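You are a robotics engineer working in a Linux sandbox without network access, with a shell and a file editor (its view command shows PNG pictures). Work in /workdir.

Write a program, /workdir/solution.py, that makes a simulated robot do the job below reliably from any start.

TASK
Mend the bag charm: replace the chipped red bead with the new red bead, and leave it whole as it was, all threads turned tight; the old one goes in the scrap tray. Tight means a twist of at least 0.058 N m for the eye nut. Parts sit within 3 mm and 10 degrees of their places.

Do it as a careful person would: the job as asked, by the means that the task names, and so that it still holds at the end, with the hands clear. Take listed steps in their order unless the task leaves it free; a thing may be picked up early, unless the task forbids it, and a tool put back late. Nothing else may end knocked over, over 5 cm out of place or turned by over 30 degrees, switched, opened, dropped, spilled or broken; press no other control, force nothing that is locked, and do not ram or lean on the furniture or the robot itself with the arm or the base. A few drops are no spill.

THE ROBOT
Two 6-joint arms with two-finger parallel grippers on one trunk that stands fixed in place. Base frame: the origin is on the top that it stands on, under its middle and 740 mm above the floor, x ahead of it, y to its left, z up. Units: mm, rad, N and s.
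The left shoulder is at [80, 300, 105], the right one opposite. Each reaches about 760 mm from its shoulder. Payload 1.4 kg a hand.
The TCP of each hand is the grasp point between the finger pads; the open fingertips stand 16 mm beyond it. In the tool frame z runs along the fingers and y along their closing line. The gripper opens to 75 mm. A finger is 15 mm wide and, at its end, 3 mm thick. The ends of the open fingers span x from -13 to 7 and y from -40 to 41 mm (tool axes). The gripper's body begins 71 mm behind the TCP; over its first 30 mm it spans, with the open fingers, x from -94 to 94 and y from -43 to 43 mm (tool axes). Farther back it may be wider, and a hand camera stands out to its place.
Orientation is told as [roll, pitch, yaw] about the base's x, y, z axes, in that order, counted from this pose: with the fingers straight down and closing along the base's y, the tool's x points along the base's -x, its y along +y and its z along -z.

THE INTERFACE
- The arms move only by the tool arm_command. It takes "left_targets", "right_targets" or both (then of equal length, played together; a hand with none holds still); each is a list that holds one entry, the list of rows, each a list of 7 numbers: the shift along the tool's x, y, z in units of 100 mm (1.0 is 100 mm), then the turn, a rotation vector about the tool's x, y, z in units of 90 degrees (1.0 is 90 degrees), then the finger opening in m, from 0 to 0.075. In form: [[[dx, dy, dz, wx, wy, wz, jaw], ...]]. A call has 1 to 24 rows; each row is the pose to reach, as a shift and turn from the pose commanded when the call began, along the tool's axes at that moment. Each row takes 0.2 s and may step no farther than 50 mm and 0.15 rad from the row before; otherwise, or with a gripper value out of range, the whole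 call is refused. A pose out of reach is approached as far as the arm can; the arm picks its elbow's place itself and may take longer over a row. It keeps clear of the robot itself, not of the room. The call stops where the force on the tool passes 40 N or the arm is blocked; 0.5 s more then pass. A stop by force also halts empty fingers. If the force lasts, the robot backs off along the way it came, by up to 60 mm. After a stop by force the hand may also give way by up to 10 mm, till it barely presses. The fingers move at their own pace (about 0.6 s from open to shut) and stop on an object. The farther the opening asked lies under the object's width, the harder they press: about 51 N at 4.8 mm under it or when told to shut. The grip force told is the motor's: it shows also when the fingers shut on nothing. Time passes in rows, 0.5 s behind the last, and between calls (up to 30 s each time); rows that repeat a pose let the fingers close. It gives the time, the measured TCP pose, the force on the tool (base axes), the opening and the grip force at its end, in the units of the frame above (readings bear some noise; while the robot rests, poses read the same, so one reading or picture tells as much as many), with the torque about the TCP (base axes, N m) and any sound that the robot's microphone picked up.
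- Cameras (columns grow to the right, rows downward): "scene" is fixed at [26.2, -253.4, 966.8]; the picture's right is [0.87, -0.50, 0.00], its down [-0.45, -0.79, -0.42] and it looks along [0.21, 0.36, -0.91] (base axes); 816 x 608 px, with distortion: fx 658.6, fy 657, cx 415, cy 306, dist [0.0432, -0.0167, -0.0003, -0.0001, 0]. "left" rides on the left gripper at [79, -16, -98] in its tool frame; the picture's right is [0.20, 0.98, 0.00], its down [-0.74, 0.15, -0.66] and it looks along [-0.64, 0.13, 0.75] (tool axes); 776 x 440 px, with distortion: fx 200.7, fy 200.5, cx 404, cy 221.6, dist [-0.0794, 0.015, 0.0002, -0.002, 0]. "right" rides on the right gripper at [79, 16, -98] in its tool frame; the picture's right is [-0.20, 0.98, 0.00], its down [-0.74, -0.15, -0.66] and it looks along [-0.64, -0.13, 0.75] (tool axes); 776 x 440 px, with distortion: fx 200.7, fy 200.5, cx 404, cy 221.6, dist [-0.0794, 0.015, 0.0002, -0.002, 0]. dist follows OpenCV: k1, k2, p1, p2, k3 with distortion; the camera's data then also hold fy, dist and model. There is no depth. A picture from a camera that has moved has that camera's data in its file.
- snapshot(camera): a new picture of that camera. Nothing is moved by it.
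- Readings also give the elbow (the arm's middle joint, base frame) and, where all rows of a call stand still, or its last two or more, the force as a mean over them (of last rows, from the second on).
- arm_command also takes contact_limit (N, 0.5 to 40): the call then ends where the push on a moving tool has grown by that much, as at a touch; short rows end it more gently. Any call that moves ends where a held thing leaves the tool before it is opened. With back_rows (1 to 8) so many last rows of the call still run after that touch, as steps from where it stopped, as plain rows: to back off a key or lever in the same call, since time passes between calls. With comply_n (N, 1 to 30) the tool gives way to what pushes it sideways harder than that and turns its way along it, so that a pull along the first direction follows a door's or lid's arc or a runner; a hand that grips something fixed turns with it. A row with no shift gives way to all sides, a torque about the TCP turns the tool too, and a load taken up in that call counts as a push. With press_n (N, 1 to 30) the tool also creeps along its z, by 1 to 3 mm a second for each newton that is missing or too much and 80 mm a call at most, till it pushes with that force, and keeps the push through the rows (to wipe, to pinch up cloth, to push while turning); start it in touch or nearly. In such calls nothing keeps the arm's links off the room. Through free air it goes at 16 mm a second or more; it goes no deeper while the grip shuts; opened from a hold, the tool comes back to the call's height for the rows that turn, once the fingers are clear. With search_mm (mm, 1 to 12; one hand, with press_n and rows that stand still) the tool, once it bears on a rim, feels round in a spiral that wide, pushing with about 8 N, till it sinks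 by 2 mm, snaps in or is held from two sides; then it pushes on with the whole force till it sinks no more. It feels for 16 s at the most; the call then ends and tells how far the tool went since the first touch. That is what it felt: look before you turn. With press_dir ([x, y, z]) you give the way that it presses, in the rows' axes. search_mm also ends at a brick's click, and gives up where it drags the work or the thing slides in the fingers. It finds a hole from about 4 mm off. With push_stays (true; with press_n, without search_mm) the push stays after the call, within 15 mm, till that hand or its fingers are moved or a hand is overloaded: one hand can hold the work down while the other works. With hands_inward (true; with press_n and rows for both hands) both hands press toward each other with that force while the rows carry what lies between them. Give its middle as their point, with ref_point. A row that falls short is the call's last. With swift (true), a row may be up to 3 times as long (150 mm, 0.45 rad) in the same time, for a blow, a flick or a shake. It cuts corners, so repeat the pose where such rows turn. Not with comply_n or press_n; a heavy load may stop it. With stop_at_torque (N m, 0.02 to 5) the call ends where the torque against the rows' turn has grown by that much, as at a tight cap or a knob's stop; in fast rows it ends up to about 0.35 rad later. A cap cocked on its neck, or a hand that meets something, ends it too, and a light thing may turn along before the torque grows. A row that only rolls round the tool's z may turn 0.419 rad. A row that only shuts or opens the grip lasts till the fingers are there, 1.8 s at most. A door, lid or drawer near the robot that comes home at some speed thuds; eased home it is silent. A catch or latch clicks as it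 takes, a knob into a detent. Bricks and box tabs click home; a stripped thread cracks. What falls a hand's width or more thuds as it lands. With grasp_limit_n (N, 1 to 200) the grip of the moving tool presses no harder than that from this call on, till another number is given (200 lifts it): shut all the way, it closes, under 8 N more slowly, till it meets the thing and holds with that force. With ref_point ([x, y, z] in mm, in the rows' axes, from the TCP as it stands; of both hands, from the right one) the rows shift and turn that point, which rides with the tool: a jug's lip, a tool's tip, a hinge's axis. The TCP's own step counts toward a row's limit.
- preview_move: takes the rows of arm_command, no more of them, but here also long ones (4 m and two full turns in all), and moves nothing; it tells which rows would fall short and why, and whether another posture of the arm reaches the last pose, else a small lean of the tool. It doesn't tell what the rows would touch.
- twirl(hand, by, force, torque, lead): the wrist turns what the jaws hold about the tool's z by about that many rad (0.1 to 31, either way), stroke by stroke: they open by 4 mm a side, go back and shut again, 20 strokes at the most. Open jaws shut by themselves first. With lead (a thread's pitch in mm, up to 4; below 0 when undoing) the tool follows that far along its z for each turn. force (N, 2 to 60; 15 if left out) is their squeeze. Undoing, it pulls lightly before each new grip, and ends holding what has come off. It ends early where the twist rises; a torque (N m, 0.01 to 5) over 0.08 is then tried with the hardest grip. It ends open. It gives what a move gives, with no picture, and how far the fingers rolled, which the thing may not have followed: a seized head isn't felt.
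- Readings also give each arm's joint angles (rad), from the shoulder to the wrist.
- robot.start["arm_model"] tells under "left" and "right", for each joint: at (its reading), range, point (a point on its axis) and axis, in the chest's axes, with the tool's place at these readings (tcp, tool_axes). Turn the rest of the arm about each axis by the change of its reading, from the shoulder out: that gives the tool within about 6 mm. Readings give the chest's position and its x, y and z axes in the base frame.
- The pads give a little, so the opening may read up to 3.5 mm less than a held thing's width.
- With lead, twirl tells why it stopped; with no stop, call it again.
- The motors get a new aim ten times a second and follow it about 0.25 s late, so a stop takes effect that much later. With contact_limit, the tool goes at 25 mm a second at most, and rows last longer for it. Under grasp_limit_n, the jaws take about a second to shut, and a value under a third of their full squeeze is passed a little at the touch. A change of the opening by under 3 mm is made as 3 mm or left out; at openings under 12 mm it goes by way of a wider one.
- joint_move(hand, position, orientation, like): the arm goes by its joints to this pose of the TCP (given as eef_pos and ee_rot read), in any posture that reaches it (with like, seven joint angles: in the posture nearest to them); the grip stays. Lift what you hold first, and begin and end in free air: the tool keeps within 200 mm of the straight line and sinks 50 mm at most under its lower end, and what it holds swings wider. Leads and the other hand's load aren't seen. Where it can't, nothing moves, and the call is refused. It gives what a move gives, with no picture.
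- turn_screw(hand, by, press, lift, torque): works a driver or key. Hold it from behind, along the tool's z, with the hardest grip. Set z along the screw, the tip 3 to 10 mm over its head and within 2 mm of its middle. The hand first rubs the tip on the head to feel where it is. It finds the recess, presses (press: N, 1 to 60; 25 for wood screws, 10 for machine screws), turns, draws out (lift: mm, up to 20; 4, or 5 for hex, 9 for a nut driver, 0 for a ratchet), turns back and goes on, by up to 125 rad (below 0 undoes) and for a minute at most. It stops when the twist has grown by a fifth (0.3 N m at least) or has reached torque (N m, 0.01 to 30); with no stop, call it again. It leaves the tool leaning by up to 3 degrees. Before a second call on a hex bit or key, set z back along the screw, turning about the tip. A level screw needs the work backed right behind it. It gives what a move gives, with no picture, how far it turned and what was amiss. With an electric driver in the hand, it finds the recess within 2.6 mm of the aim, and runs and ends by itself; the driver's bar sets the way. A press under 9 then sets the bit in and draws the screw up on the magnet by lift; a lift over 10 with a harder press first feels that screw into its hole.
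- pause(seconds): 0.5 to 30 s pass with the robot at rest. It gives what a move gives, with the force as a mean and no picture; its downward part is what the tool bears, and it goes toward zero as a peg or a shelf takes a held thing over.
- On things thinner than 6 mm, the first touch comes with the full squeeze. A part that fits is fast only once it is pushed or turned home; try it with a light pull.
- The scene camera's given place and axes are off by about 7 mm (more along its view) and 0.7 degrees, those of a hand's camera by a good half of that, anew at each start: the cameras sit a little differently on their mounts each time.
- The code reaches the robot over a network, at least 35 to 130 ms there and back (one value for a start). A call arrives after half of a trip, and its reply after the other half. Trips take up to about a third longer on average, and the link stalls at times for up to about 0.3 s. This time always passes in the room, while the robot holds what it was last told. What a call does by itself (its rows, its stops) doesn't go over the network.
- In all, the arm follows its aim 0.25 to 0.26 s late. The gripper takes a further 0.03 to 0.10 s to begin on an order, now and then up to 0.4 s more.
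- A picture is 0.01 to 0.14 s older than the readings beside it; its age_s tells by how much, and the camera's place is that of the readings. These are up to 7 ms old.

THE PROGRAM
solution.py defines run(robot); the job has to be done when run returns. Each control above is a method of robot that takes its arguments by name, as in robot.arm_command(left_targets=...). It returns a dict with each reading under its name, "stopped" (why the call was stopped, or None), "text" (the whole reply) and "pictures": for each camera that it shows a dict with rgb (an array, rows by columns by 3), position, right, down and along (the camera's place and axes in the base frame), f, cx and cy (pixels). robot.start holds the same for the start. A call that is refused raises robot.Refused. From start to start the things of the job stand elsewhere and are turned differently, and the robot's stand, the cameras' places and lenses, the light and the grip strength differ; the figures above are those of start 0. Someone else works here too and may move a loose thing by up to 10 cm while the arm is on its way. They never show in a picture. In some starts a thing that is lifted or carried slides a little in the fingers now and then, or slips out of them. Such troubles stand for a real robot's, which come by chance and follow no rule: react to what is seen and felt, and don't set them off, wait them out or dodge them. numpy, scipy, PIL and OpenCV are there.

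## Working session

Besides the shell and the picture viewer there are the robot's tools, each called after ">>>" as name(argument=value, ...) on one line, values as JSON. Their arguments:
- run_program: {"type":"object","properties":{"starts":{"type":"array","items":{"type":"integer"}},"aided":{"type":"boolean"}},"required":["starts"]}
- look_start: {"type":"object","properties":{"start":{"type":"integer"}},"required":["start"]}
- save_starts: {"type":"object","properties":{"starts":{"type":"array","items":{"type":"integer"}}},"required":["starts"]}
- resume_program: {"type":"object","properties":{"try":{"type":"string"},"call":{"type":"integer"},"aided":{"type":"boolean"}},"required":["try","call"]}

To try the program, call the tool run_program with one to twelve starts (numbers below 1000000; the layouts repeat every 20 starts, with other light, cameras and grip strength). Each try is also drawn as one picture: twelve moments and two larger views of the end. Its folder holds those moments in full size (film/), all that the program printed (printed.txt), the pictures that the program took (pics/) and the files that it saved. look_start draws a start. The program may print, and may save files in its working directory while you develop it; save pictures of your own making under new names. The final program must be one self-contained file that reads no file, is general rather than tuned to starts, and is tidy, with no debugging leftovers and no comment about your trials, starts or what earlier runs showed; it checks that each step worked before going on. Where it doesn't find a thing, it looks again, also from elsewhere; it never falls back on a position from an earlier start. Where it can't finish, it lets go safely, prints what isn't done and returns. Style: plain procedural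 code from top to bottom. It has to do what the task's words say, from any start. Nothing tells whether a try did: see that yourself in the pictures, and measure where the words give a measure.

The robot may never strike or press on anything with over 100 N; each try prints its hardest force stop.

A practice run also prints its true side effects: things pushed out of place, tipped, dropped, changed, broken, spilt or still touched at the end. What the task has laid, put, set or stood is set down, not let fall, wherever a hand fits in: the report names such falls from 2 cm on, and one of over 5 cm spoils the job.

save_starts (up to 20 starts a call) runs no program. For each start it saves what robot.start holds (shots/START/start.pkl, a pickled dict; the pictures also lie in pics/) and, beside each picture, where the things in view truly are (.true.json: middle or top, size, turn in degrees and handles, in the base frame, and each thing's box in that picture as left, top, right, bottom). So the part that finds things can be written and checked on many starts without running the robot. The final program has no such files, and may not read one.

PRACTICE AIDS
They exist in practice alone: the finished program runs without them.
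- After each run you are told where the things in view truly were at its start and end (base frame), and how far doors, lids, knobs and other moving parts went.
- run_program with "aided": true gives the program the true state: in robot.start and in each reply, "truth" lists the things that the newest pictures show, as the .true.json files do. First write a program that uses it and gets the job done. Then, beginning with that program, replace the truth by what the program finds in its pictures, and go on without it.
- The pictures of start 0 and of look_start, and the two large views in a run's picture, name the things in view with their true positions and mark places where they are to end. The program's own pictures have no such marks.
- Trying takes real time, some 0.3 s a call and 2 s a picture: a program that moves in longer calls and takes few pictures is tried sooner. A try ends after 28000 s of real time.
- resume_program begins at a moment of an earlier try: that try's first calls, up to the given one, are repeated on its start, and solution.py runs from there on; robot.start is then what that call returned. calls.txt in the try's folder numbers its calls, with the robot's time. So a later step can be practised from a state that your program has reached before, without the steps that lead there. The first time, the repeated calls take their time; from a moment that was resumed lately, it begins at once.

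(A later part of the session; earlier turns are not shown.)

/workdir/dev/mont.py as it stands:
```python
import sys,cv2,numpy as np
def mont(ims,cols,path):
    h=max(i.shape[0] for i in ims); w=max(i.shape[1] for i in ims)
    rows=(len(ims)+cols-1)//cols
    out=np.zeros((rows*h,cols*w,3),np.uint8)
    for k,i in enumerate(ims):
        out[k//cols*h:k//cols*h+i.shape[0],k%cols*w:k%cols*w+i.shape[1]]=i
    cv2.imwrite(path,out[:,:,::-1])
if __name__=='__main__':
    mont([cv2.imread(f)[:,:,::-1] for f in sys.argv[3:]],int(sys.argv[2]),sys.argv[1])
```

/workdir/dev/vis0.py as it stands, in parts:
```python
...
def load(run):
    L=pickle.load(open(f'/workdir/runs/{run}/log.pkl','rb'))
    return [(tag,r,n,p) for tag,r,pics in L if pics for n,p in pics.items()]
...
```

```bash
cd /workdir/dev; cat c1.py
```

```text
import cv2
import numpy as np
from scipy.spatial.transform import Rotation

HANDS = ("left", "right")
JOINTS = [0, 1, 3, 4, 5, 6]
FINGERS_DOWN = np.diag([-1.0, 1.0, -1.0])
UP = np.array([0.0, 0.0, 1.0])
DEG = np.pi / 180

# Spread of the arm's errors: joint zeros, base tilt, base shift, then the play of the moment.
PLAY = np.r_[[0.9] * 3, [0.25 * DEG] * 3]
ERROR_SPREAD = np.r_[1 * DEG, 1.5 * DEG, 1.5 * DEG, [3 * DEG] * 3, [1 * DEG] * 3, [15.0] * 3, PLAY]

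job = {}
arms = {}


# ---------------------------------------------------------------- shapes

def turn(vector):
    return cv2.Rodrigues(np.asarray(vector, float))[0]


def turn_of(matrix):
    return Rotation.from_matrix(matrix).as_rotvec()


def wrap(angle, period=2 * np.pi):
    return (angle + period / 2) % period - period / 2


def unit(vector):
    return vector / (np.linalg.norm(vector, axis=-1, keepdims=True) + 1e-12)


def heading(yaw):
    return np.array([np.cos(yaw), np.sin(yaw), 0.0])


def attitude(yaw, tilt):
    """Tool axes with the fingers leaning from straight down toward the heading yaw."""
    return turn(UP * yaw) @ turn([0, -tilt, 0]) @ FINGERS_DOWN


def lathe(profile, sides=32):
    a = np.arange(sides) * 2 * np.pi / sides
    return np.concatenate([np.c_[r * np.cos(a), r * np.sin(a), np.full(sides, z)] for r, z in profile])


def bead_shape(width, height):
    a = np.linspace(-1, 1, 11) * np.arcsin(height / width)
    return lathe(zip(width / 2 * np.cos(a), width / 2 * np.sin(a)))


def box_shape(length, width, *heights):
    return np.array([[x * length / 2, y * width / 2, z] for x in (-1, 1) for y in (-1, 1) for z in heights])


def finger_shapes(opening, colour=None):
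    """Each fingertip and, never matched but hiding what lies behind, the rest of that finger."""
    tip = [(7, 0, 14.7), (7, 2.1, 14.7), (5.7, 0, 16), (5.7, 1.7, 16), (-4.1, 0, 16), (-4.1, 1.7, 16),
           (8.3, 0.2, 4), (8.3, 3.5, 4), (-17, 0.2, 4), (-17, 3, 4)]
    rest = [(8.5, -0.5, 5), (8.5, 5, 5), (-17, -0.5, 5), (-17, 5, 5),
            (22, -0.5, -60), (22, 25, -60), (-55, -0.5, -40), (-55, 12, -40)]
    return [(np.array([[x, side * (opening / 2 + y), z] for x, y, z in points]), shade)
            for points, shade in ((tip, colour), (rest, None)) for side in (-1, 1)]


HOLDER = ([(box_shape(79.7, 119.8, 0.5, 6.7), "teal")]
          + [(lathe([(3.5, 6.7), (3.5, 7.1)], 16) + [x, y, 0], "steel") for x in (-28, 28) for y in (-48, 48)]
          + [(box_shape(39.5, 39.5, 6.7, 32), None), (box_shape(39.5, 39.5, 32.5), "steel")])
SOCKET = np.array([0.0, 0.0, 25.0])
KEPT_BEADS = [(bead_shape(20.7, 17) + 49.2 * UP, "brown"), (bead_shape(23.5, 19.9) + 68.2 * UP, "teal"),
              (bead_shape(17.7, 9) + 83.1 * UP, "brass")]
RING = lathe([(9 + 1.5 * np.cos(a), 1.5 * np.sin(a)) for a in np.linspace(-1.57, 1.57, 5)])[:, [0, 2, 1]]
# Shapes are given about the point that the fingers take: a bead's middle, the middle of the nut's eye.
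PARTS = {
    "chipped bead": dict(width=27, foot=11.3, seat=98.8, shapes=[(bead_shape(26.9, 22.6), "red")]),
    "new bead": dict(width=27, foot=11.3, seat=98.8, shapes=[(bead_shape(26.9, 22.6), "red")]),
    "spacer": dict(width=18, foot=4.5, seat=115.0, shapes=[(bead_shape(17.7, 9), "brass")]),
    "cream bead": dict(width=21, foot=7.8, seat=127.5, shapes=[(bead_shape(21.1, 15.4), "cream")]),
    "eye nut": dict(width=3, foot=21.7, seat=157.5,
                    shapes=[(lathe([(7.4, -21.7), (7.4, -10)]), "brass"), (RING, "brass")]),
}


# ---------------------------------------------------------------- pictures

def pixels(cam, points):
    """Picture places of points given in the camera's own axes."""
    x, y = points[..., 0] / points[..., 2], points[..., 1] / points[..., 2]
    k1, k2, p1, p2, k3 = cam["dist"]
    r2 = x * x + y * y
    gain = 1 + r2 * (k1 + r2 * (k2 + r2 * k3))
    return np.stack([cam["f"] * (x * gain + 2 * p1 * x * y + p2 * (r2 + 2 * x * x)) + cam["cx"],
                     cam["fy"] * (y * gain + p1 * (r2 + 2 * y * y) + 2 * p2 * x * y) + cam["cy"]], -1)


def sight_line(cam, pixel):
    lens = np.array([[cam["f"], 0, cam["cx"]], [0, cam["fy"], cam["cy"]], [0, 0, 1]])
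    flat = cv2.undistortPoints(np.array([[pixel]], float), lens, np.array(cam["dist"], float))[0, 0]
    return unit(np.r_[flat, 1])


def seen_from(cam, bodies):
    return [((points - cam["p"]) @ cam["R"], colour) for points, colour in bodies]


def placed(bodies, p, R):
    return [(points @ R.T + p, colour) for points, colour in bodies]


def sample(image, places):
    places = places.astype(np.float32)
    return cv2.remap(image, places[..., 0], places[..., 1], cv2.INTER_CUBIC, borderMode=cv2.BORDER_REPLICATE)


def balanced(rgb):
    """The picture with exposure and colour cast levelled on the wooden bench."""
    image = cv2.GaussianBlur(rgb.astype(np.float32), (0, 0), 0.6)
    r, g, b = image[:len(image) // 2:3, ::3].reshape(-1, 3).T
    wood = (g > 70) & (r < 250) & (r > 1.06 * g) & (r < 1.34 * g) & (b > 0.62 * g) & (b < 0.88 * g)
    if wood.sum() < 300:
        return image
    return image * np.float32([190 / np.median(r[wood]), 160 / np.median(g[wood]), 120 / np.median(b[wood])])


def ramp(value, zero, one):
    return np.clip((value - zero) / (one - zero), 0, 1)


def likeness(rgb, colour):
    r, g, b = rgb[..., 0], rgb[..., 1], rgb[..., 2]
    total = r + g + b + 15
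    warm, yellow = (r - g) / total, (g - b) / total
    if colour == "teal":
        return ramp(-warm, 0, 0.04)
    if colour == "red":
        return ramp(warm, 0.13, 0.22) * ramp(yellow, 0.12, 0.07) * ramp(r, 40, 70)
    if colour == "brass":
        return ramp(yellow, 0.11, 0.16) * ramp(warm, 0.26, 0.2)
    if colour == "cream":
        return ramp(warm + yellow, 0.15, 0.115) * ramp(-warm, 0.02, 0) * ramp(total, 170, 240)
    if colour == "steel":
        return ramp(abs(warm + yellow), 0.09, 0.05) * ramp(total, 200, 300)
    if colour == "brown":
        return ramp(warm, 0.08, 0.12) * ramp(r, 150, 120)
    return ramp(np.maximum(r, g), 115, 85) * ramp(abs(warm), 0.12, 0.08)


def outlines(cam, bodies):
    """Points along the free outline of each convex body (camera's axes; later ones hide earlier ones)."""
    flats = [(points[:, :2] / np.maximum(points[:, 2:], 1) * cam["f"]).astype(np.float32) for points, _ in bodies]
    hulls = [cv2.convexHull(flat, returnPoints=False)[:, 0] for flat in flats]
    height, width = cam["image"].shape[:2]
    found = []
    for body, (points, colour) in enumerate(bodies):
        if colour is None or points[:, 2].min() < 20:
            continue
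        a, b = hulls[body], np.roll(hulls[body], -1)
        sides = flats[body][b] - flats[body][a]
        run = np.r_[0, np.cumsum(np.linalg.norm(sides, axis=1) + 1e-6)]
        stations = np.arange(0.5, run[-1], max(1.0, run[-1] / 150))
        side = np.searchsorted(run, stations) - 1
        share = (stations - run[side]) / np.diff(run)[side]
        a, b = a[side], b[side]
        flat = flats[body][a] + share[:, None] * sides[side]
        free = np.linalg.norm(flat, axis=1) < 2 * cam["f"]
        for other in range(body + 1, len(bodies)):
            corners = flats[other][hulls[other]]
            outward = unit((np.roll(corners, -1, 0) - corners)[:, ::-1] * [1, -1])
            free &= (flat @ outward.T - (corners * outward).sum(1)).max(1) > 1.5
        share = (share * points[a, 2] / (share * points[a, 2] + (1 - share) * points[b, 2]))[:, None]
        spots = points[a] + share * (points[b] - points[a])
        places = pixels(cam, spots)
        normals = unit(pixels(cam, spots + 0.01 * (points[b] - points[a])) - places)[:, ::-1] * [1, -1]
        free &= (places > 3).all(1) & (places < [width - 4, height - 4]).all(1)
        if free.any():
            found.append(dict(body=body, colour=colour, a=a[free], b=b[free], share=share[free],
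                              places=places[free], normals=normals[free]))
    return found


def nearest_edges(cam, line, reach):
    """For each outline point: how far along its normal an edge of that colour lies, and how clear it is."""
    steps = np.arange(-reach - 2.5, reach + 2.51, 0.5)
    across = line["places"][:, None] + steps[None, :, None] * line["normals"][:, None]
    along = 0.7 * (line["normals"][:, ::-1] * [1, -1])[:, None]
    colours = (sample(cam["image"], across + along) + sample(cam["image"], across - along)) / 2
    jump = np.linalg.norm(colours[:, 6:-2] - colours[:, 2:-6], axis=2)
    like = likeness(colours, line["colour"])
    own = np.maximum(like[:, :-8], like[:, 1:-7]) * (1 - 0.8 * np.minimum(like[:, 8:], like[:, 7:-1]))
    before, here, after = jump[:, :-2], jump[:, 1:-1], jump[:, 2:]
    score = here / (here + 25) * own[:, 1:-1] * (here >= before) * (here > after)
    score = score * np.exp(-0.3 * (steps[5:-5] / reach) ** 2)
    best = np.arange(len(score)), score.argmax(1)
    bend = np.minimum(before[best] - 2 * here[best] + after[best], -1e-6)
    clear = score[best] > 0.15
    return (steps[5:-5][best[1]] + 0.25 * (before[best] - after[best]) / bend) * clear, score[best] * clear


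def fit_outlines(scene, start, reaches):
    """Fit unknowns (each counted in its own spread) so that the outlines of scene(x) lie on picture edges.

    scene(x) lists (camera, bodies in its axes). Gives x, its covariance and, for each (view, body),
    the numbers of outline points that matched and that were tried.
    """
    x = np.array(start, float)
    eye = np.eye(len(x))
    for reach in reaches:
        views = scene(x)
        lines = [dict(line, view=k) for k, view in enumerate(views) for line in outlines(*view)]
        if not lines:
            return x, eye, {}

        def along_normals(state):
            out = []
            for line in lines:
                cam, bodies = state[line["view"]]
                points = bodies[line["body"]][0]
                spots = points[line["a"]] + line["share"] * (points[line["b"]] - points[line["a"]])
                out.append((pixels(cam, spots) * line["normals"]).sum(1))
            return np.concatenate(out)

        edges = [nearest_edges(views[line["view"]][0], line, reach) for line in lines]
        gap, weight = (np.concatenate(column) for column in zip(*edges))
        now = along_normals(views)
        slope = np.stack([(along_normals(scene(x + 1e-4 * e)) - now) * 1e4 for e in eye], 1)
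        step = np.zeros(len(x))
        for scale in np.geomspace(reach, max(0.35, reach / 5), 8):
            trust = 4 * weight / (1 + ((slope @ step - gap) / scale) ** 2) ** 2
            stiffness = slope.T @ (slope * trust[:, None]) + eye
            step = np.linalg.solve(stiffness, slope.T @ (trust * gap) - x)
        x = x + step
    matched = np.split((weight > 0) & (abs(slope @ step - gap) < 0.8), np.cumsum([len(e[0]) for e in edges])[:-1])
    job["last_fit"] = (views, lines, edges, matched)  #DEV
    return x, np.linalg.inv(stiffness), {(l["view"], l["body"]): (m.sum(), len(m)) for l, m in zip(lines, matched)}


def matched_share(matches, view, bodies):
    counts = np.sum([(0, 1)] + [matches.get((view, body), (0, 0)) for body in bodies], 0)
    return counts[0] / counts[1]


def best_shift(cam, bodies, span):
    """The shift in pixels that lays the outlines best on their colours, and how well (0 to 1)."""
    grid = np.arange(-span, span + 1.0, max(1, span // 20))
    shifts = np.stack(np.meshgrid(grid, grid), -1).reshape(-1, 1, 2)
    total, count = np.zeros(len(shifts)), 1
    maps = cam.setdefault("maps", {})
    for line in outlines(cam, bodies):
        if line["colour"] not in maps:
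            maps[line["colour"]] = cv2.GaussianBlur(likeness(cam["image"], line["colour"]), (0, 0), 1.0)
        like, places, normals = maps[line["colour"]], shifts + line["places"][::2], 2.2 * line["normals"][::2]
        total += (sample(like, places - normals) - sample(like, places + normals)).sum(1)
        count += len(normals)
    return shifts[total.argmax(), 0], total.max() / count


# ---------------------------------------------------------------- arms

def read_pose(hand):
    reading = job["reading"]
    return (np.array(reading[hand + "_eef_pos"], float),
            Rotation.from_euler("xyz", reading[hand + "_ee_rot"]).as_matrix() @ FINGERS_DOWN)


def read_joints(hand):
    return np.array(job["reading"][hand + "_joint angles"])[JOINTS]


def opening(hand):
    return job["reading"][hand + "_gripper_width"]


def set_up_arm(hand):
    model, chest = job["reading"]["arm_model"][hand], np.array(job["reading"]["chest position"])
    picture = job["reading"]["pictures"][hand]
    p, R = read_pose(hand)
    lens_axes = Rotation.from_matrix(np.array([picture[k] for k in ("right", "down", "along")]).T).as_matrix()
    arms[hand] = dict(
        at=np.array(model["at"])[JOINTS], range=np.array(model["range"])[JOINTS],
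        points=np.array(model["point"])[JOINTS] + chest, axes=unit(np.array(model["axis"])[JOINTS]),
        tcp=p, tool=R, lens=R.T @ (picture["position"] - p), lens_axes=R.T @ lens_axes,
        error=np.zeros(18), doubt=np.diag(ERROR_SPREAD ** 2), jaw=75.0, held=None)


def links(hand, q):
    """Joint places and axes, and the tool's pose, at these joint angles."""
    arm = arms[hand]
    R, shift, points, axes = np.eye(3), np.zeros(3), [], []
    for point, axis, angle in zip(arm["points"], arm["axes"], q - arm["at"]):
        points.append(R @ point + shift)
        axes.append(R @ axis)
        R = R @ turn(axis * angle)
        shift = points[-1] - R @ point
    return np.array(points), np.array(axes), R @ arm["tcp"] + shift, R @ arm["tool"]


def posture(hand, p, R, q=None):
    """Joint angles for a read pose, and the room left to the nearest joint limit (below 0: out of reach)."""
    arm = arms[hand]
    if q is None:
        q = np.array([0, 0, 1.7, 1.1, 1.57, 0])
        q[0] = arm["axes"][0, 2] * bearing(hand, p)
    for _ in range(25):
        points, axes, tcp, tool = links(hand, q)
        miss = np.r_[p - tcp, 200 * cv2.Rodrigues(R @ tool.T)[0][:, 0]]
        if np.linalg.norm(miss) < 0.05:
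            stretch = q[2] - 15 * DEG
            return q, min(stretch, (q - arm["range"][:, 0]).min(), (arm["range"][:, 1] - q).min())
        slope = np.c_[np.cross(axes, tcp - points), 200 * axes].T
        step = np.linalg.solve(slope.T @ slope + 25 * np.eye(6), slope.T @ miss)
        q = q + step * min(1, 0.5 / abs(step).max())
    return q, -1.0


def bearing(hand, p):
    x, y = p[:2] - arms[hand]["points"][0, :2]
    return np.arctan2(y, x)


def error_map(hand, q):
    """How the arm's errors shift and turn the tool at these joint angles."""
    points, axes, tcp, _ = links(hand, q)
    points, axes = np.r_[points, [[250, 0, 100]] * 3], np.r_[axes, np.eye(3)]
    return np.c_[np.c_[np.cross(axes, tcp - points), axes].T, np.eye(6)[:, :3], np.eye(6)]


def pose(hand):
    """Where the tool truly is, as far as is known."""
    p, R = read_pose(hand)
    error = error_map(hand, read_joints(hand)) @ arms[hand]["error"]
    return p + error[:3], turn(error[3:]) @ R


def as_read(hand, p, R, q=None):
    """What the readings have to be for a true pose, with the joint angles and their room."""
    read_p, read_R = p, R
    for _ in range(3):
        q, room = posture(hand, read_p, read_R, q)
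        error = error_map(hand, q) @ arms[hand]["error"]
        read_p, read_R = p - error[:3], turn(-error[3:]) @ R
    return read_p, read_R, q, room


def take_reading(reply):
    """Keep the new readings; the further an arm went, the less its last look says about its play."""
    before = {hand: read_pose(hand) for hand in HANDS}
    job["reading"] = reply
    for hand in HANDS:
        p, R = read_pose(hand)
        way = np.linalg.norm(p - before[hand][0]) + 150 * np.linalg.norm(turn_of(R @ before[hand][1].T))
        keep = np.r_[np.ones(12), [np.exp(-way / 40)] * 6]
        arm = arms[hand]
        arm["error"] = arm["error"] * keep
        arm["doubt"] = arm["doubt"] * np.outer(keep, keep) + np.diag((1 - keep ** 2) * ERROR_SPREAD ** 2)


def send(hand, goals, jaw=None, pace=35.0, rest=0, **options):
    """Run the tool through read poses at pace mm a row; gives why the robot stopped, or None."""
    arm = arms[hand]
    if jaw is not None:
        arm["jaw"] = float(jaw)
    way = [read_pose(hand)]
    for p, R in goals:
        p0, R0 = way[-1]
        spin = turn_of(R @ R0.T)
        count = max(1, int(np.ceil(max(np.linalg.norm(p - p0), 280 * np.linalg.norm(spin)) / pace)))
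        way += [(p0 + (p - p0) * k / count, turn(spin * k / count) @ R0) for k in range(1, count + 1)]
    way += [way[-1]] * rest
    for first in range(0, len(way) - 1, 24):
        p0, R0 = way[first]
        rows = [[*(R0.T @ (p - p0) / 100), *(turn_of(R0.T @ R) / (np.pi / 2)), arm["jaw"] / 1000]
                for p, R in way[first + 1:first + 25]]
        reply = job["robot"].arm_command(**{hand + "_targets": [np.array(rows).tolist()]}, **options)
        take_reading(reply)
        dev_call(hand, reply)  #DEV
        if reply["stopped"]:
            return reply["stopped"]
    return None


def move(hand, goals, **options):
    """Run the tool through true poses."""
    q, reads = read_joints(hand), []
    for p, R in goals:
        read_p, read_R, q, _ = as_read(hand, p, R, q)
        reads.append((read_p, read_R))
    return send(hand, reads, **options)


def set_jaw(hand, width, **options):
    return send(hand, [read_pose(hand)], jaw=width, **options)


def settle(hand, p, R, within=0.6, tries=6):
    """Work off the joints' friction until the tool stands at a true pose."""
    for _ in range(tries):
        now_p, now_R = pose(hand)
        if np.linalg.norm(now_p - p) < within and np.linalg.norm(turn_of(R @ now_R.T)) < 0.8 * DEG:
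            return True
        move(hand, [(p, R)], pace=15)
    return False


# ---------------------------------------------------------------- looking

def picture(hand):
    cam = dict(job["robot"].snapshot(camera=hand)["pictures"][hand])
    dev_picture(hand, cam)  #DEV
    cam["image"] = balanced(cam["rgb"])
    return mounted(cam, hand, *pose(hand))


def mounted(cam, hand, p, R):
    return dict(cam, p=p + R @ arms[hand]["lens"], R=R @ arms[hand]["lens_axes"])


def own_fingers(hand, colour=None):
    """The hand's fingers in the axes of its own camera."""
    arm = arms[hand]
    return seen_from(dict(p=arm["lens"], R=arm["lens_axes"]), finger_shapes(opening(hand), colour))


def fit_lens_to_fingers(hand, cam):
    """Find from the two fingertips how the camera sits on its mount."""
    fingers = own_fingers(hand, "dark")
    rows, gaps = [], []
    for tip, rest in ((fingers[0], fingers[2]), (fingers[1], fingers[3])):
        shift, _ = best_shift(cam, [tip, rest], 18)
        point = tip[0][0]
        rows.append(np.stack([pixels(cam, point + e) - pixels(cam, point) for e in np.eye(3)], 1))
        gaps.append(shift)
    start = np.linalg.lstsq(np.vstack(rows), np.concatenate(gaps), rcond=None)[0]

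    def scene(x):
        return [(cam, placed(fingers, 4 * x[:3], turn(UP * x[3] * 0.3 * DEG)))]

    x, _, matches = fit_outlines(scene, np.r_[start / 4, 0], [3, 2, 1.5, 1.5])
    dev_fit("fingers", 4 * x[:3], matches)  #DEV
    if min(matched_share(matches, 0, [0]), matched_share(matches, 0, [1])) < 0.6 or abs(x[:3]).max() > 3.5:
        return False
    arm = arms[hand]
    arm["lens_axes"] = arm["lens_axes"] @ turn(-UP * x[3] * 0.3 * DEG)
    arm["lens"] = arm["lens"] - arm["lens_axes"] @ (4 * x[:3])
    return True


def on_plane(cam, height, xs, ys):
    """The picture as seen from above on a level plane, with the mask of what it covers."""
    x, y = np.meshgrid(xs, ys, indexing="ij")
    points = (np.stack([x, y, np.full(x.shape, float(height))], -1) - cam["p"]) @ cam["R"]
    ahead = points[..., 2] > 0.45 * np.linalg.norm(points, axis=-1)
    places = pixels(cam, np.where(ahead[..., None], points, UP))
    inside = ahead & (places > 0).all(-1) & (places < np.array(cam["image"].shape[1::-1]) - 1).all(-1)
    return sample(cam["image"], places), inside


def rectangle_mask(length, width, yaw, cell, size):
    g = (np.arange(size) - size // 2) * cell
    x, y = np.meshgrid(g, g, indexing="ij")
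    u, v = x * np.cos(yaw) + y * np.sin(yaw), y * np.cos(yaw) - x * np.sin(yaw)
    return ((abs(u) <= length / 2) & (abs(v) <= width / 2)).astype(np.float32)


def best_rectangle(like, xs, ys, length, width, rim):
    """Middle, yaw and score of the rectangle that the map fills best, with a clear rim round it."""
    cell = xs[1] - xs[0]
    size = int((np.hypot(length, width) + 3 * rim) / cell) | 1
    best = None, 0.0, -np.inf
    for yaw in np.arange(-90, 90, 4) * DEG:
        inner = rectangle_mask(length, width, yaw, cell, size)
        outer = rectangle_mask(length + 2 * rim, width + 2 * rim, yaw, cell, size) - inner
        score = cv2.filter2D(like, -1, inner / inner.sum() - outer / outer.sum(), borderType=cv2.BORDER_CONSTANT)
        i, j = np.unravel_index(score.argmax(), score.shape)
        if score[i, j] > best[2]:
            best = np.array([xs[i], ys[j], 0.0]), yaw, score[i, j]
    return best


def spot_holder(cam):
    xs, ys = np.arange(60, 520, 3.0), np.arange(-400, 400, 3.0)
    image, inside = on_plane(cam, 5, xs, ys)
    return best_rectangle(np.float32(likeness(image, "teal") * inside), xs, ys, 80, 120, 15)


def bar_pose(lean=None):
    """Origin and axes of the frame in which heights along the bar are told."""
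    lean = job["lean"] if lean is None else lean
    R = turn([lean[0], lean[1], 0])
    return job["holder"] + SOCKET - R @ SOCKET + lean[2] * UP, R


def on_bar(height):
    p, R = bar_pose()
    return p + R[:, 2] * height


def charm_bodies(lean=None):
    threaded = [(points + PARTS[name]["seat"] * UP, colour)
                for name in job["threaded"] for points, colour in PARTS[name]["shapes"]]
    return placed(HOLDER, job["holder"], turn(UP * job["holder_yaw"])) + placed(KEPT_BEADS + threaded, *bar_pose(lean))


def hand_bodies(hand, p, R):
    """What the hand hides: the part in it and its fingers."""
    held = arms[hand]["held"]
    bodies = placed(PARTS[held["name"]]["shapes"], held["p"], held["R"]) if held else []
    return placed([(points, None) for points, _ in bodies] + finger_shapes(opening(hand)), p, R)


def look(hand, lift=0.3):
    """Take a picture and, where it shows the holder, learn the arm's errors and the bar's lean from it."""
    arm = arms[hand]
    cam = picture(hand)
    cam["fixed"] = False
    p, R = read_pose(hand)
    effect = error_map(hand, read_joints(hand))
    doubt = arm["doubt"] + np.diag(np.r_[np.zeros(12), (0.4 * PLAY) ** 2])
    spread = np.linalg.cholesky(effect @ doubt @ effect.T)
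    known = effect @ arm["error"]
    hidden = seen_from(cam, hand_bodies(hand, *pose(hand)))
    lean_spread = np.array([0.8 * DEG, 0.8 * DEG, lift])

    def camera(x):
        error = known + spread @ x[:6]
        return mounted(cam, hand, p + error[:3], turn(error[3:]) @ R)

    def scene(x):
        return [(cam, seen_from(camera(x), charm_bodies(x[6:] * lean_spread)) + hidden)]

    def plate_place(x):
        return pixels(cam, scene(x)[0][1][0][0].mean(0))

    x = np.r_[np.zeros(6), job["lean"][:2] / lean_spread[:2], 0]
    if scene(x)[0][1][0][0][:, 2].min() < 20:
        return cam
    slope = np.stack([plate_place(x + 0.01 * e) - plate_place(x) for e in np.eye(9)], 1) / 0.01
    span = int(np.clip(3 * np.linalg.norm(slope), 5, 60))
    if span > 8:
        bodies = [(points, colour if colour in ("teal", "red") else None) for points, colour in scene(x)[0][1]]
        x += np.linalg.pinv(slope) @ best_shift(cam, bodies, span)[0]
    x, cover, matches = fit_outlines(scene, x, [8, 5, 3, 2, 1.5, 1.5] if span > 8 else [4, 2.5, 1.5, 1.5])
    dev_fit("look " + hand, np.r_[x[:6], x[6:8] * 0.8, x[8] * lift], matches)  #DEV
    details = matched_share(matches, 0, range(1, len(HOLDER) + len(KEPT_BEADS)))
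    if matches.get((0, 0), (0, 0))[0] < 40 or matched_share(matches, 0, [0]) < 0.6 or details < 0.35:
        return cam
    gain = doubt @ effect.T @ np.linalg.inv(spread).T
    arm["error"] = arm["error"] + gain @ x[:6]
    arm["doubt"] = doubt - gain @ (np.eye(6) - cover[:6, :6]) @ gain.T
    job["lean"] = x[6:] * lean_spread
    return dict(camera(x), fixed=True)
```

```bash
cd /workdir/dev; cat devtools.py; echo ------; cat e5.py; echo ------; cat e6.py; echo -----; cat lg.py
```

```text
# ---------------------------------------------------------------- DEV
import pickle, time
np.set_printoptions(precision=2, suppress=True, linewidth=220)
DEVLOG = []
DEV = dict(n=0, verbose=1, save=1, fits=0)
def say(*a):
    print('[%6.1f c%d]' % (job['reading'].get('t', 0), job['robot'].n), *a)
def show(hand, tag=''):
    r = job['reading']; p, R = pose(hand)
    yaw = np.degrees(np.arctan2(R[1, 1], R[0, 1])) - 90
    say(tag, hand[0], 'p', (p - job.get('holder', 0)).round(1), 'yaw %.1f tilt %.1f' % (yaw, np.degrees(np.arcsin(-R[2, 0]))), 'F', r[hand + '_ft_force'], 'T', r[hand + '_torque'], 'w', r[hand + '_gripper_width'], r[hand + '_gripper_force'], r['stopped'] or '')
def dev_call(hand, reply):
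    DEV['n'] = job['robot'].n
    extra = [l for l in reply['text'].split('\n') if not l.startswith(('t:', 'left', 'right', 'chest'))]
    extra += [l for l in reply['text'].split('\n') if 'out of reach' in l]
    if extra: say('TEXT', extra)
    if DEV['verbose'] > 1: show(hand, '  .')
def dev_picture(hand, cam):
    DEV['n'] = job['robot'].n
    import copy
    DEVLOG.append(dict(n=DEV['n'], hand=hand, cam={k: v for k, v in cam.items() if k != 'rgb'}, png=cv2.imencode('.png', cam['rgb'])[1],
        job=copy.deepcopy({k: v for k, v in job.items() if k not in ('robot', 'last_fit', 'reading', 'views')}), arms=copy.deepcopy(arms),
        reading={k: v for k, v in job['reading'].items() if k not in ('pictures', 'text')}))
def overlay(k=4, pad=14):
    views, lines, edges, matched = job['last_fit']; out = []
    for v, (cam, _) in enumerate(views):
        L = [(l, e, m) for l, e, m in zip(lines, edges, matched) if l['view'] == v]
        if not L: continue
        pts = np.concatenate([l['places'] for l, _, _ in L]); lo = np.maximum(pts.min(0).astype(int) - pad, 0); hi = pts.max(0).astype(int) + pad
        kk = min(8, 520 / (hi - lo).max())
        im = cv2.resize(np.ascontiguousarray(cam['rgb'][lo[1]:hi[1], lo[0]:hi[0]]), None, fx=kk, fy=kk, interpolation=cv2.INTER_CUBIC)
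        for l, e, m in L:
            for u, w, g in zip(l['places'], e[1], m):
                cv2.circle(im, tuple(np.round((u - lo + 0.5) * kk - 0.5).astype(int)), 1, (0, 255, 0) if g else (0, 0, 255) if w == 0 else (255, 0, 255), -1)
        o = np.zeros((520, max(im.shape[1], 200), 3), np.uint8); o[:im.shape[0], :im.shape[1]] = im[:520][::-1, ::-1]; out.append(o)
    return np.hstack(out)
def dev_fit(tag, x, matches):
    if DEV['verbose']: say('FIT', tag, np.array(x), ' '.join('%d.%d:%d/%d' % (*k, *v) for k, v in matches.items()) if not tag.startswith('look') else '%s %.2f' % (tuple(int(v) for v in matches.get((0, 0), (0, 0))), matched_share(matches, 0, range(1, 10))))
    if DEV['save'] and matches:
        DEV['fits'] += 1
        cv2.imwrite('fit_%04d_%03d_%s.jpg' % (DEV['n'], DEV['fits'], tag.replace(' ', '_')), overlay()[:, :, ::-1])
def dump():
    pickle.dump(DEVLOG, open('log.pkl', 'wb'))
CALLS = []
class Proxy:
    def __init__(self, robot, n=0):
        self.robot, self.start, self.Refused, self.n = robot, robot.start, robot.Refused, n
    def __getattr__(self, name):
        def call(**kw):
            self.n += 1
            r = getattr(self.robot, name)(**kw)
            CALLS.append((self.n, name, kw, {k: v for k, v in r.items() if k not in ('pictures',)}))
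            return r
        return call
def checkpoint(tag, **extra):
    n = job['robot'].n
    pickle.dump((dict((k, v) for k, v in job.items() if k not in ('robot', 'last_fit', 'views')), arms, extra), open('state_%d.pkl' % n, 'wb'))
    say('CHECKPOINT', tag, n)
def reload(robot, run, n):
    j, a, extra = pickle.load(open('/workdir/runs/%s/state_%d.pkl' % (run, n), 'rb'))
    job.update(j, robot=Proxy(robot, n)); arms.update(a)
    return extra
def dump():
    pickle.dump(DEVLOG, open('log.pkl', 'wb')); pickle.dump(CALLS, open('calls.pkl', 'wb'))
------
def begin(robot):
    job.update(robot=Proxy(robot),reading=robot.start,lean=np.zeros(3),threaded=['chipped bead','spacer','cream bead','eye nut'])
    for h in HANDS: set_up_arm(h)
    for h,s in zip(HANDS,(1,-1)):
        p,R=pose(h)
        move(h,[(p+[-40,0,40],attitude(0,8*DEG)),(np.array([270,s*230,190.]),attitude(-s*55*DEG,10*DEG))],rest=1)
        cam=picture(h); say('lens',fit_lens_to_fingers(h,cam))
        if 'holder' not in job:
            c,yaw,sc=spot_holder(mounted(cam,h,*pose(h))); say('holder',c,np.degrees(yaw),sc)
            job['holder'],job['holder_yaw']=c,yaw
        look(h)
def grip_pose(point,R,G): return point-R@G,R
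def run(robot):
  try:
    begin(robot)
    h='left'; C=job['holder']; b=bearing(h,C); T=20*DEG; G=np.array([1,0,12.5])
    move(h,[(pose(h)[0]*[1,1,0]+[0,0,215],attitude(b,25*DEG)),grip_pose(C+200*UP,attitude(b,25*DEG),G)],jaw=35); look(h)
    checkpoint('above')
    rng=np.random.default_rng(0)
    q0=read_joints(h); c=np.zeros(6); out=[]
    def go(c1,n=1):
        nonlocal c
        _,_,p0,R0=links(h,q0+c); _,_,p1,R1=links(h,q0+c1)
        row=[*(R0.T@(p1-p0)/100),*(turn_of(R0.T@R1)/(np.pi/2)),0.035]
        r=job['robot'].arm_command(left_targets=[[list(map(float,row))]*n]); take_reading(r); c=c1
        out.append((c1,read_joints(h)-q0,read_pose(h),r['left_ft_force'],r['left_torque'],read_joints('right'),read_pose('right')))
    S=np.array([.004,.004,.004,.008,.008,.008])
    for k in range(6): go(c)
    for k in list(range(0,6))+list(range(6,-6,-1))+list(range(-6,1)): go(S*k)
    for k in range(6): go(c)
    for k in range(60): go(c*0.8+S*rng.normal(size=6)*1.5, 1 if k<30 else 3)
    pickle.dump((q0,out),open('play.pkl','wb'))
  finally:
    dump()
------
def grip_pose(point,R,G): return point-R@G,R
def watch_pose(hand, dist=215, off=45*DEG, tilt=30*DEG, height=200):
    tip=job['holder']+144*UP
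    b=bearing(hand,tip); side=1 if hand=='left' else -1
    R=attitude(b+side*(off-12*DEG),tilt)
    lens=job['holder']-dist*heading(b)+height*UP
    return lens-R@arms[hand]['lens'],R
def see_nut(cam,hand,z,yaw):
    def scene(x):
        p,R=bar_pose()
        return [(cam,seen_from(cam,placed(PARTS['eye nut']['shapes'],on_bar(z+x[0])+[x[2]*.4,x[3]*.4,0],R@turn(UP*(yaw+x[1]*.1)))+hand_bodies(hand,*pose(hand))))]
    x,cov,m=fit_outlines(scene,np.zeros(4),[4,2.5,1.5,1.5]); dev_fit('nut',[z+x[0],np.degrees(yaw+x[1]*.1),x[2]*.4,x[3]*.4],m)
    return z+x[0],yaw+x[1]*.1
def run(robot):
  try:
    reload(robot,'008_start3',8)
    h='left'; C=job['holder']; b=bearing(h,C); T=20*DEG; G=np.array([1,0,12.5])
    # tiny steps
    for step in (0.02,0.2):
        out=[]
        for k in range(8):
            r=job['robot'].arm_command(left_targets=[[[step/100,0,0,0,0,0,0.035]]]); take_reading(r); out.append(read_pose(h)[0])
        print(step,(np.array(out)-out[0]).T)
    move('right',[watch_pose('right')]); look('right'); show('right')
    yaw=job['holder_yaw']-90*DEG
    move(h,[grip_pose(C+180*UP,attitude(yaw,T),G)]); look(h)
    z=157.5; ring=yaw
    job['threaded'].pop()
    move(h,[grip_pose(on_bar(z),attitude(yaw,T),G)],pace=10)
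    DEV['verbose']=0
    for k in range(32):
        cam=look(h); z,_=see_nut(cam,h,z,ring)
        if k%4==0 or z>161: picture('right')
        checkpoint('stroke %d z %.2f'%(k,z),z=z,ring=ring,k=k)
        goal=grip_pose(on_bar(z),attitude(yaw,T),G)
        errs=[]
        for t in range(4):
            e=pose(h)[0]-goal[0]; errs.append(e.round(1).tolist())
            if np.linalg.norm(e)<1.3: break
            move(h,[(goal[0]+0.2*e,goal[1])],pace=15)
        if k<6: print(errs)
        set_jaw(h,0,grasp_limit_n=20); show(h,'shut')
        move(h,[grip_pose(on_bar(z+0.3*a/90),attitude(yaw+a*DEG,T),G) for a in range(15,91,15)],pace=40); show(h,'turned')
        ring+=90*DEG
        if z>160:
            p,R=pose(h); move(h,[(p+5*UP,R)],pace=4); show(h,'lift'); look(h,lift=3); say('lean',job['lean'])
            if job['lean'][2]<1 and pose(h)[0][2]>p[2]+2.5:
                say('FREE'); break
            move(h,[(p,R)],pace=4); job['lean'][2]=0
        set_jaw(h,33)
        move(h,[grip_pose(on_bar(z),attitude(yaw+a*DEG,T),G) for a in (60,30,0)])
    checkpoint('free',z=z,ring=ring,k=k)
    p,R=pose(h); move(h,[(p+8*UP,R)],pace=8); look(h,lift=3); picture('right')
    move(h,[(p+25*UP,R)],pace=8); look(h,lift=3); picture('right')
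    checkpoint('up',z=z,ring=ring,k=k)
  finally:
    dump()
-----
import pickle,cv2,numpy as np,sys,copy
from mont import mont
exec(open('/workdir/dev/c1.py').read()); exec(open('/workdir/dev/devtools.py').read())
def loadlog(run): return pickle.load(open(f'/workdir/runs/{run}/log.pkl','rb'))
def restore(e):
    job.clear(); job.update(copy.deepcopy(e['job'])); job['reading']=e['reading']; arms.clear(); arms.update(copy.deepcopy(e['arms']))
    cam=dict(e['cam']); cam['rgb']=cv2.imdecode(e['png'],1); cam['image']=balanced(cam['rgb'])
    return mounted(cam,e['hand'],*pose(e['hand']))
def cropat(cam,P,half=(45,55),k=4):
    u=pixels(cam,(P-cam['p'])@cam['R'])
    im=cv2.getRectSubPix(cam['rgb'],(2*half[0],2*half[1]),(float(u[0]),float(u[1])))
    return cv2.resize(np.ascontiguousarray(im[::-1,::-1]),None,fx=k,fy=k,interpolation=cv2.INTER_CUBIC)
def strip(run,ns,path,z=150,half=(40,50),k=4,cols=5,hand=None):
    ims=[]
    for e in loadlog(run):
        if (ns is None or e['n'] in ns) and (hand is None or e['hand']==hand) and 'holder' in e['job']:
            cam=restore(e); im=cropat(cam,job['holder']+z*UP if np.isscalar(z) else z(e),half,k); cv2.putText(im,'%d%s'%(e['n'],e['hand'][0]),(3,18),0,.6,(0,255,0),2); ims.append(im)
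    mont(ims,cols,path)
```

```bash
cd /workdir/dev; cat e8.py; echo ------; cat e10.py; echo ------; cat e11.py; echo; cat mont.py; python3 -c "
import pickle
L=pickle.load(open('layouts.pkl','rb'))
print(type(L))
for k in (L if isinstance(L,dict) else range(len(L))):
    print(k, L[k] if k==0 else '')
    break
"
```

```text
def tq(h,n=6):
    T=[]
    for i in range(n):
        r=job['robot'].pause(seconds=0.5); take_reading(r); T.append(r[h+'_torque'])
        x=[l for l in r['text'].split('\n') if not l.startswith(('t:','left','right','chest'))]
        if x: say(x)
    return np.mean(T,0)
def rep(h,tag):
    t=tq(h); p,R=pose(h); r=job['reading']
    say(tag,'yaw %.1f'%(np.degrees(np.arctan2(R[1,1],R[0,1]))-90),t,'tool z %.3f'%(t@R[:,2]),r['left_ft_force'],r['left_gripper_width'],r['left_gripper_force'])
def run(robot):
  try:
    x=reload(robot,'010_start3',61); z=x['z']
    h='left'; C=job['holder']; T=20*DEG; G=np.array([1,0,12.5]); y0=2*DEG
    DEV['verbose']=0
    def at(a): return grip_pose(on_bar(z),attitude(y0-a*DEG,T),G)
    np.set_printoptions(precision=3)
    for lim,st in ((0.03,3.5),(0.05,3.5),(0.07,3.5),(0.05,7)):
        move(h,[at(a) for a in np.arange(50,131,st)],pace=45,stop_at_torque=lim); rep(h,'lim %.2f step %.1f'%(lim,st))
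        move(h,[at(a) for a in (90,70,50,38)],pace=30); rep(h,'back')
        move(h,[at(46)],pace=30)
    move(h,[at(a) for a in np.arange(50,121,7)],pace=45); rep(h,'120')
    set_jaw(h,33); move(h,[at(a) for a in (90,60,30)]); look(h); settle(h,*at(30),within=1.2,tries=3)
    set_jaw(h,0,grasp_limit_n=200); show(h,'shut')
    for a in range(35,125,10):
        move(h,[at(a)],pace=15); rep(h,a+90)
    set_jaw(h,33); move(h,[at(a) for a in (90,60,25)]); look(h); settle(h,*at(25),within=1.2,tries=3)
    set_jaw(h,0,grasp_limit_n=200); show(h,'shut')
    for a in range(35,125,15):
        move(h,[at(a)],pace=15); rep(h,a+180)
  finally:
    dump()
------
def see_part(name,cams,p,R,spread=2.0,tilt=4*DEG):
    shapes=PARTS[name]['shapes']
    def at(x): return p+spread*x[:3],turn([tilt*x[3],tilt*x[4],0])@R
    fingers=sum([placed(finger_shapes(opening(h)),*pose(h)) for h in HANDS],[])
    def scene(x): return [(cam,seen_from(cam,placed(shapes,*at(x))+fingers)) for cam in cams]
    x,cov,m=fit_outlines(scene,np.zeros(5),[5,3,2,1.5,1.5]); dev_fit('part',np.r_[x[:3]*spread,x[3:]*tilt/DEG],m)
    return at(x)
def run(robot):
  try:
    x=reload(robot,'009_start3',203)
    h='left'; C=job['holder']; T=20*DEG; G=np.array([1,0,12.5]); job['lean'][:]=0
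    R=pose(h)[1]; yaw=np.arctan2(R[1,1],R[0,1])-np.pi/2
    Rn=turn(UP*(yaw+np.pi/2))
    move(h,[grip_pose(C+169*UP,attitude(yaw,T),G)],pace=8)
    set_jaw('right',12)
    def measure():
        cams=[look('right'),look(h)]; p,R=pose(h)
        pn,Rm=see_part('eye nut',cams,p+R@G,Rn); foot=pn-Rm[:,2]*21.7
        say('foot',foot-on_bar(144),'in hand',R.T@(foot-p),'lean',job['lean']*[57,57,1]); return R.T@(foot-p)
    F=measure(); DEV['verbose']=0
    for off in ([4,0],[0,4],[-3.2,0],[0,-3.2],[2.5,0],[0,2.5],[-2.5,0],[0,-2.5],[1.7,0],[0,1.7],[-1.7,0],[0,-1.7]):
        top=C+np.r_[off,147]
        settle(h,*grip_pose(top,attitude(yaw,T),F),within=0.7,tries=4)
        F=measure()
        st=move(h,[grip_pose(top-6.3*UP,attitude(yaw,T),F)],pace=1.5)
        p,R=pose(h); say('OFF',off,'reached',p+R@F-C,st and st[:60],job['reading']['left_ft_force']); measure()
        move(h,[grip_pose(top,attitude(yaw,T),F)],pace=4)
  finally:
    dump()
------
def tq(h,n=4):
    T=[]
    for i in range(n):
        r=job['robot'].pause(seconds=0.5); take_reading(r); T.append(r[h+'_torque'])
        x=[l for l in r['text'].split('\n') if not l.startswith(('t:','left','right','chest'))]
        if x: say(x)
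    return np.mean(T,0)
def rep(h,tag):
    t=tq(h); p,R=pose(h); r=job['reading']
    say(tag,'yaw %.1f'%(np.degrees(np.arctan2(R[1,1],R[0,1]))-90),t,'tool z %.3f'%(t@R[:,2]),r['left_ft_force'],r['left_gripper_width'],r['left_gripper_force'])
def run(robot):
  try:
    x=reload(robot,'010_start3',61); z=x['z']
    h='left'; C=job['holder']; T=20*DEG; G=np.array([1,0,12.5]); y0=2*DEG
    DEV['verbose']=0
    def at(a): return grip_pose(on_bar(z),attitude(y0-a*DEG,T),G)
    np.set_printoptions(precision=3)
    move(h,[at(a) for a in np.arange(50,121,7)],pace=45); rep(h,'120')
    set_jaw(h,33); move(h,[at(a) for a in (90,60,30)]); settle(h,*at(30),within=1.2,tries=3)
    set_jaw(h,0,grasp_limit_n=200); show(h,'shut')
    move(h,[at(a) for a in (40,50,60)],pace=25); rep(h,150)
    set_jaw(h,33); move(h,[at(a) for a in (30,0,-30)]); settle(h,*at(-30),within=1.2,tries=3)
    set_jaw(h,0,grasp_limit_n=200); show(h,'shut')
    for a in list(range(-25,10,5))+list(range(10,120,15)):
        move(h,[at(a)],pace=15); rep(h,a+180)
        if abs(job['reading']['left_torque'][2])>1.0: break
  finally:
    dump()

import sys,cv2,numpy as np
def mont(ims,cols,path):
    h=max(i.shape[0] for i in ims); w=max(i.shape[1] for i in ims)
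    rows=(len(ims)+cols-1)//cols
    out=np.zeros((rows*h,cols*w,3),np.uint8)
    for k,i in enumerate(ims):
        out[k//cols*h:k//cols*h+i.shape[0],k%cols*w:k%cols*w+i.shape[1]]=i
    cv2.imwrite(path,out[:,:,::-1])
if __name__=='__main__':
    mont([cv2.imread(f)[:,:,::-1] for f in sys.argv[3:]],int(sys.argv[2]),sys.argv[1])
<class 'dict'>
0 {'wooden bead': {'name': 'wooden bead', 'centre': [205.0, 100.0, 50.0], 'size': [21.0, 21.0, 18.0], 'yaw': -90.0, 'tilt': 0, 'foot_top_z': [41.0, 59.0]}, 'turquoise bead': {'name': 'turquoise bead', 'centre': [205.0, 100.0, 69.0], 'size': [24.0, 24.0, 20.0], 'yaw': -90.0, 'tilt': 0, 'foot_top_z': [59.0, 79.0]}, 'red bead': {'name': 'red bead', 'centre': [263.0, -41.0, 16.0], 'size': [27.0, 27.0, 23.0], 'yaw': -116.0, 'tilt': 0, 'foot_top_z': [4.0, 27.0]}, 'brass spacer bead': {'name': 'brass spacer bead', 'centre': [205.0, 100.0, 115.0], 'size': [18.0, 18.0, 9.0], 'yaw': -90.0, 'tilt': 0, 'foot_top_z': [111.0, 120.0]}, 'cream bead': {'name': 'cream bead', 'centre': [205.0, 100.0, 128.0], 'size': [21.0, 21.0, 16.0], 'yaw': -90.0, 'tilt': 0, 'foot_top_z': [120.0, 136.0]}, 'eye nut': {'name': 'eye nut', 'centre': [205.0, 100.0, 152.0], 'size': [21.0, 15.0, 32.0], 'yaw': -90.0, 'tilt': 0, 'foot_top_z': [136.0, 168.0]}, 'chipped red bead': {'name': 'chipped red bead', 'centre': [205.0, 100.0, 99.0], 'size': [27.0, 27.0, 23.0], 'yaw': -90.0, 'tilt': 0, 'foot_top_z': [88.0, 111.0]}, 'charm scrap': {'name': 'charm scrap', 'top': [230.0, -160.0, 4.0], 'size': [94.0, 79.0], 'yaw': -90.0}, 'bead sorting tray': {'name': 'bead sorting tray', 'centre': [235.0, 295.0, 5.0], 'size': [200.0, 150.0, 9.0], 'yaw': -90.0, 'tilt': 0, 'foot_top_z': [0.0, 9.0], 'box': [284, -74, 592, 83]}, 'scrap tray': {'name': 'scrap tray', 'centre': [230.0, -160.0,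 9.0], 'size': [100.0, 85.0, 18.0], 'yaw': -90.0, 'tilt': 0, 'foot_top_z': [0.0, 18.0]}, 'leaflet': {'name': 'leaflet', 'centre': [577.0, 100.0, 203.0], 'size': [420.0, 193.0, 265.0], 'yaw': -90.0, 'tilt': 0, 'foot_top_z': [70.0, 335.0], 'box': [-690, 170, 400, 843]}, 'charm bar': {'name': 'charm bar', 'centre': [205.0, 100.0, 80.0], 'size': [14.0, 14.0, 127.0], 'yaw': -90.0, 'tilt': 0, 'foot_top_z': [17.0, 144.0]}, 'new bead tray': {'name': 'new bead tray', 'centre': [263.0, -41.0, 5.0], 'size': [80.0, 80.0, 9.0], 'yaw': -116.0, 'tilt': 0, 'foot_top_z': [0.0, 9.0], 'box': [-456, -307, -231, -180]}}
```

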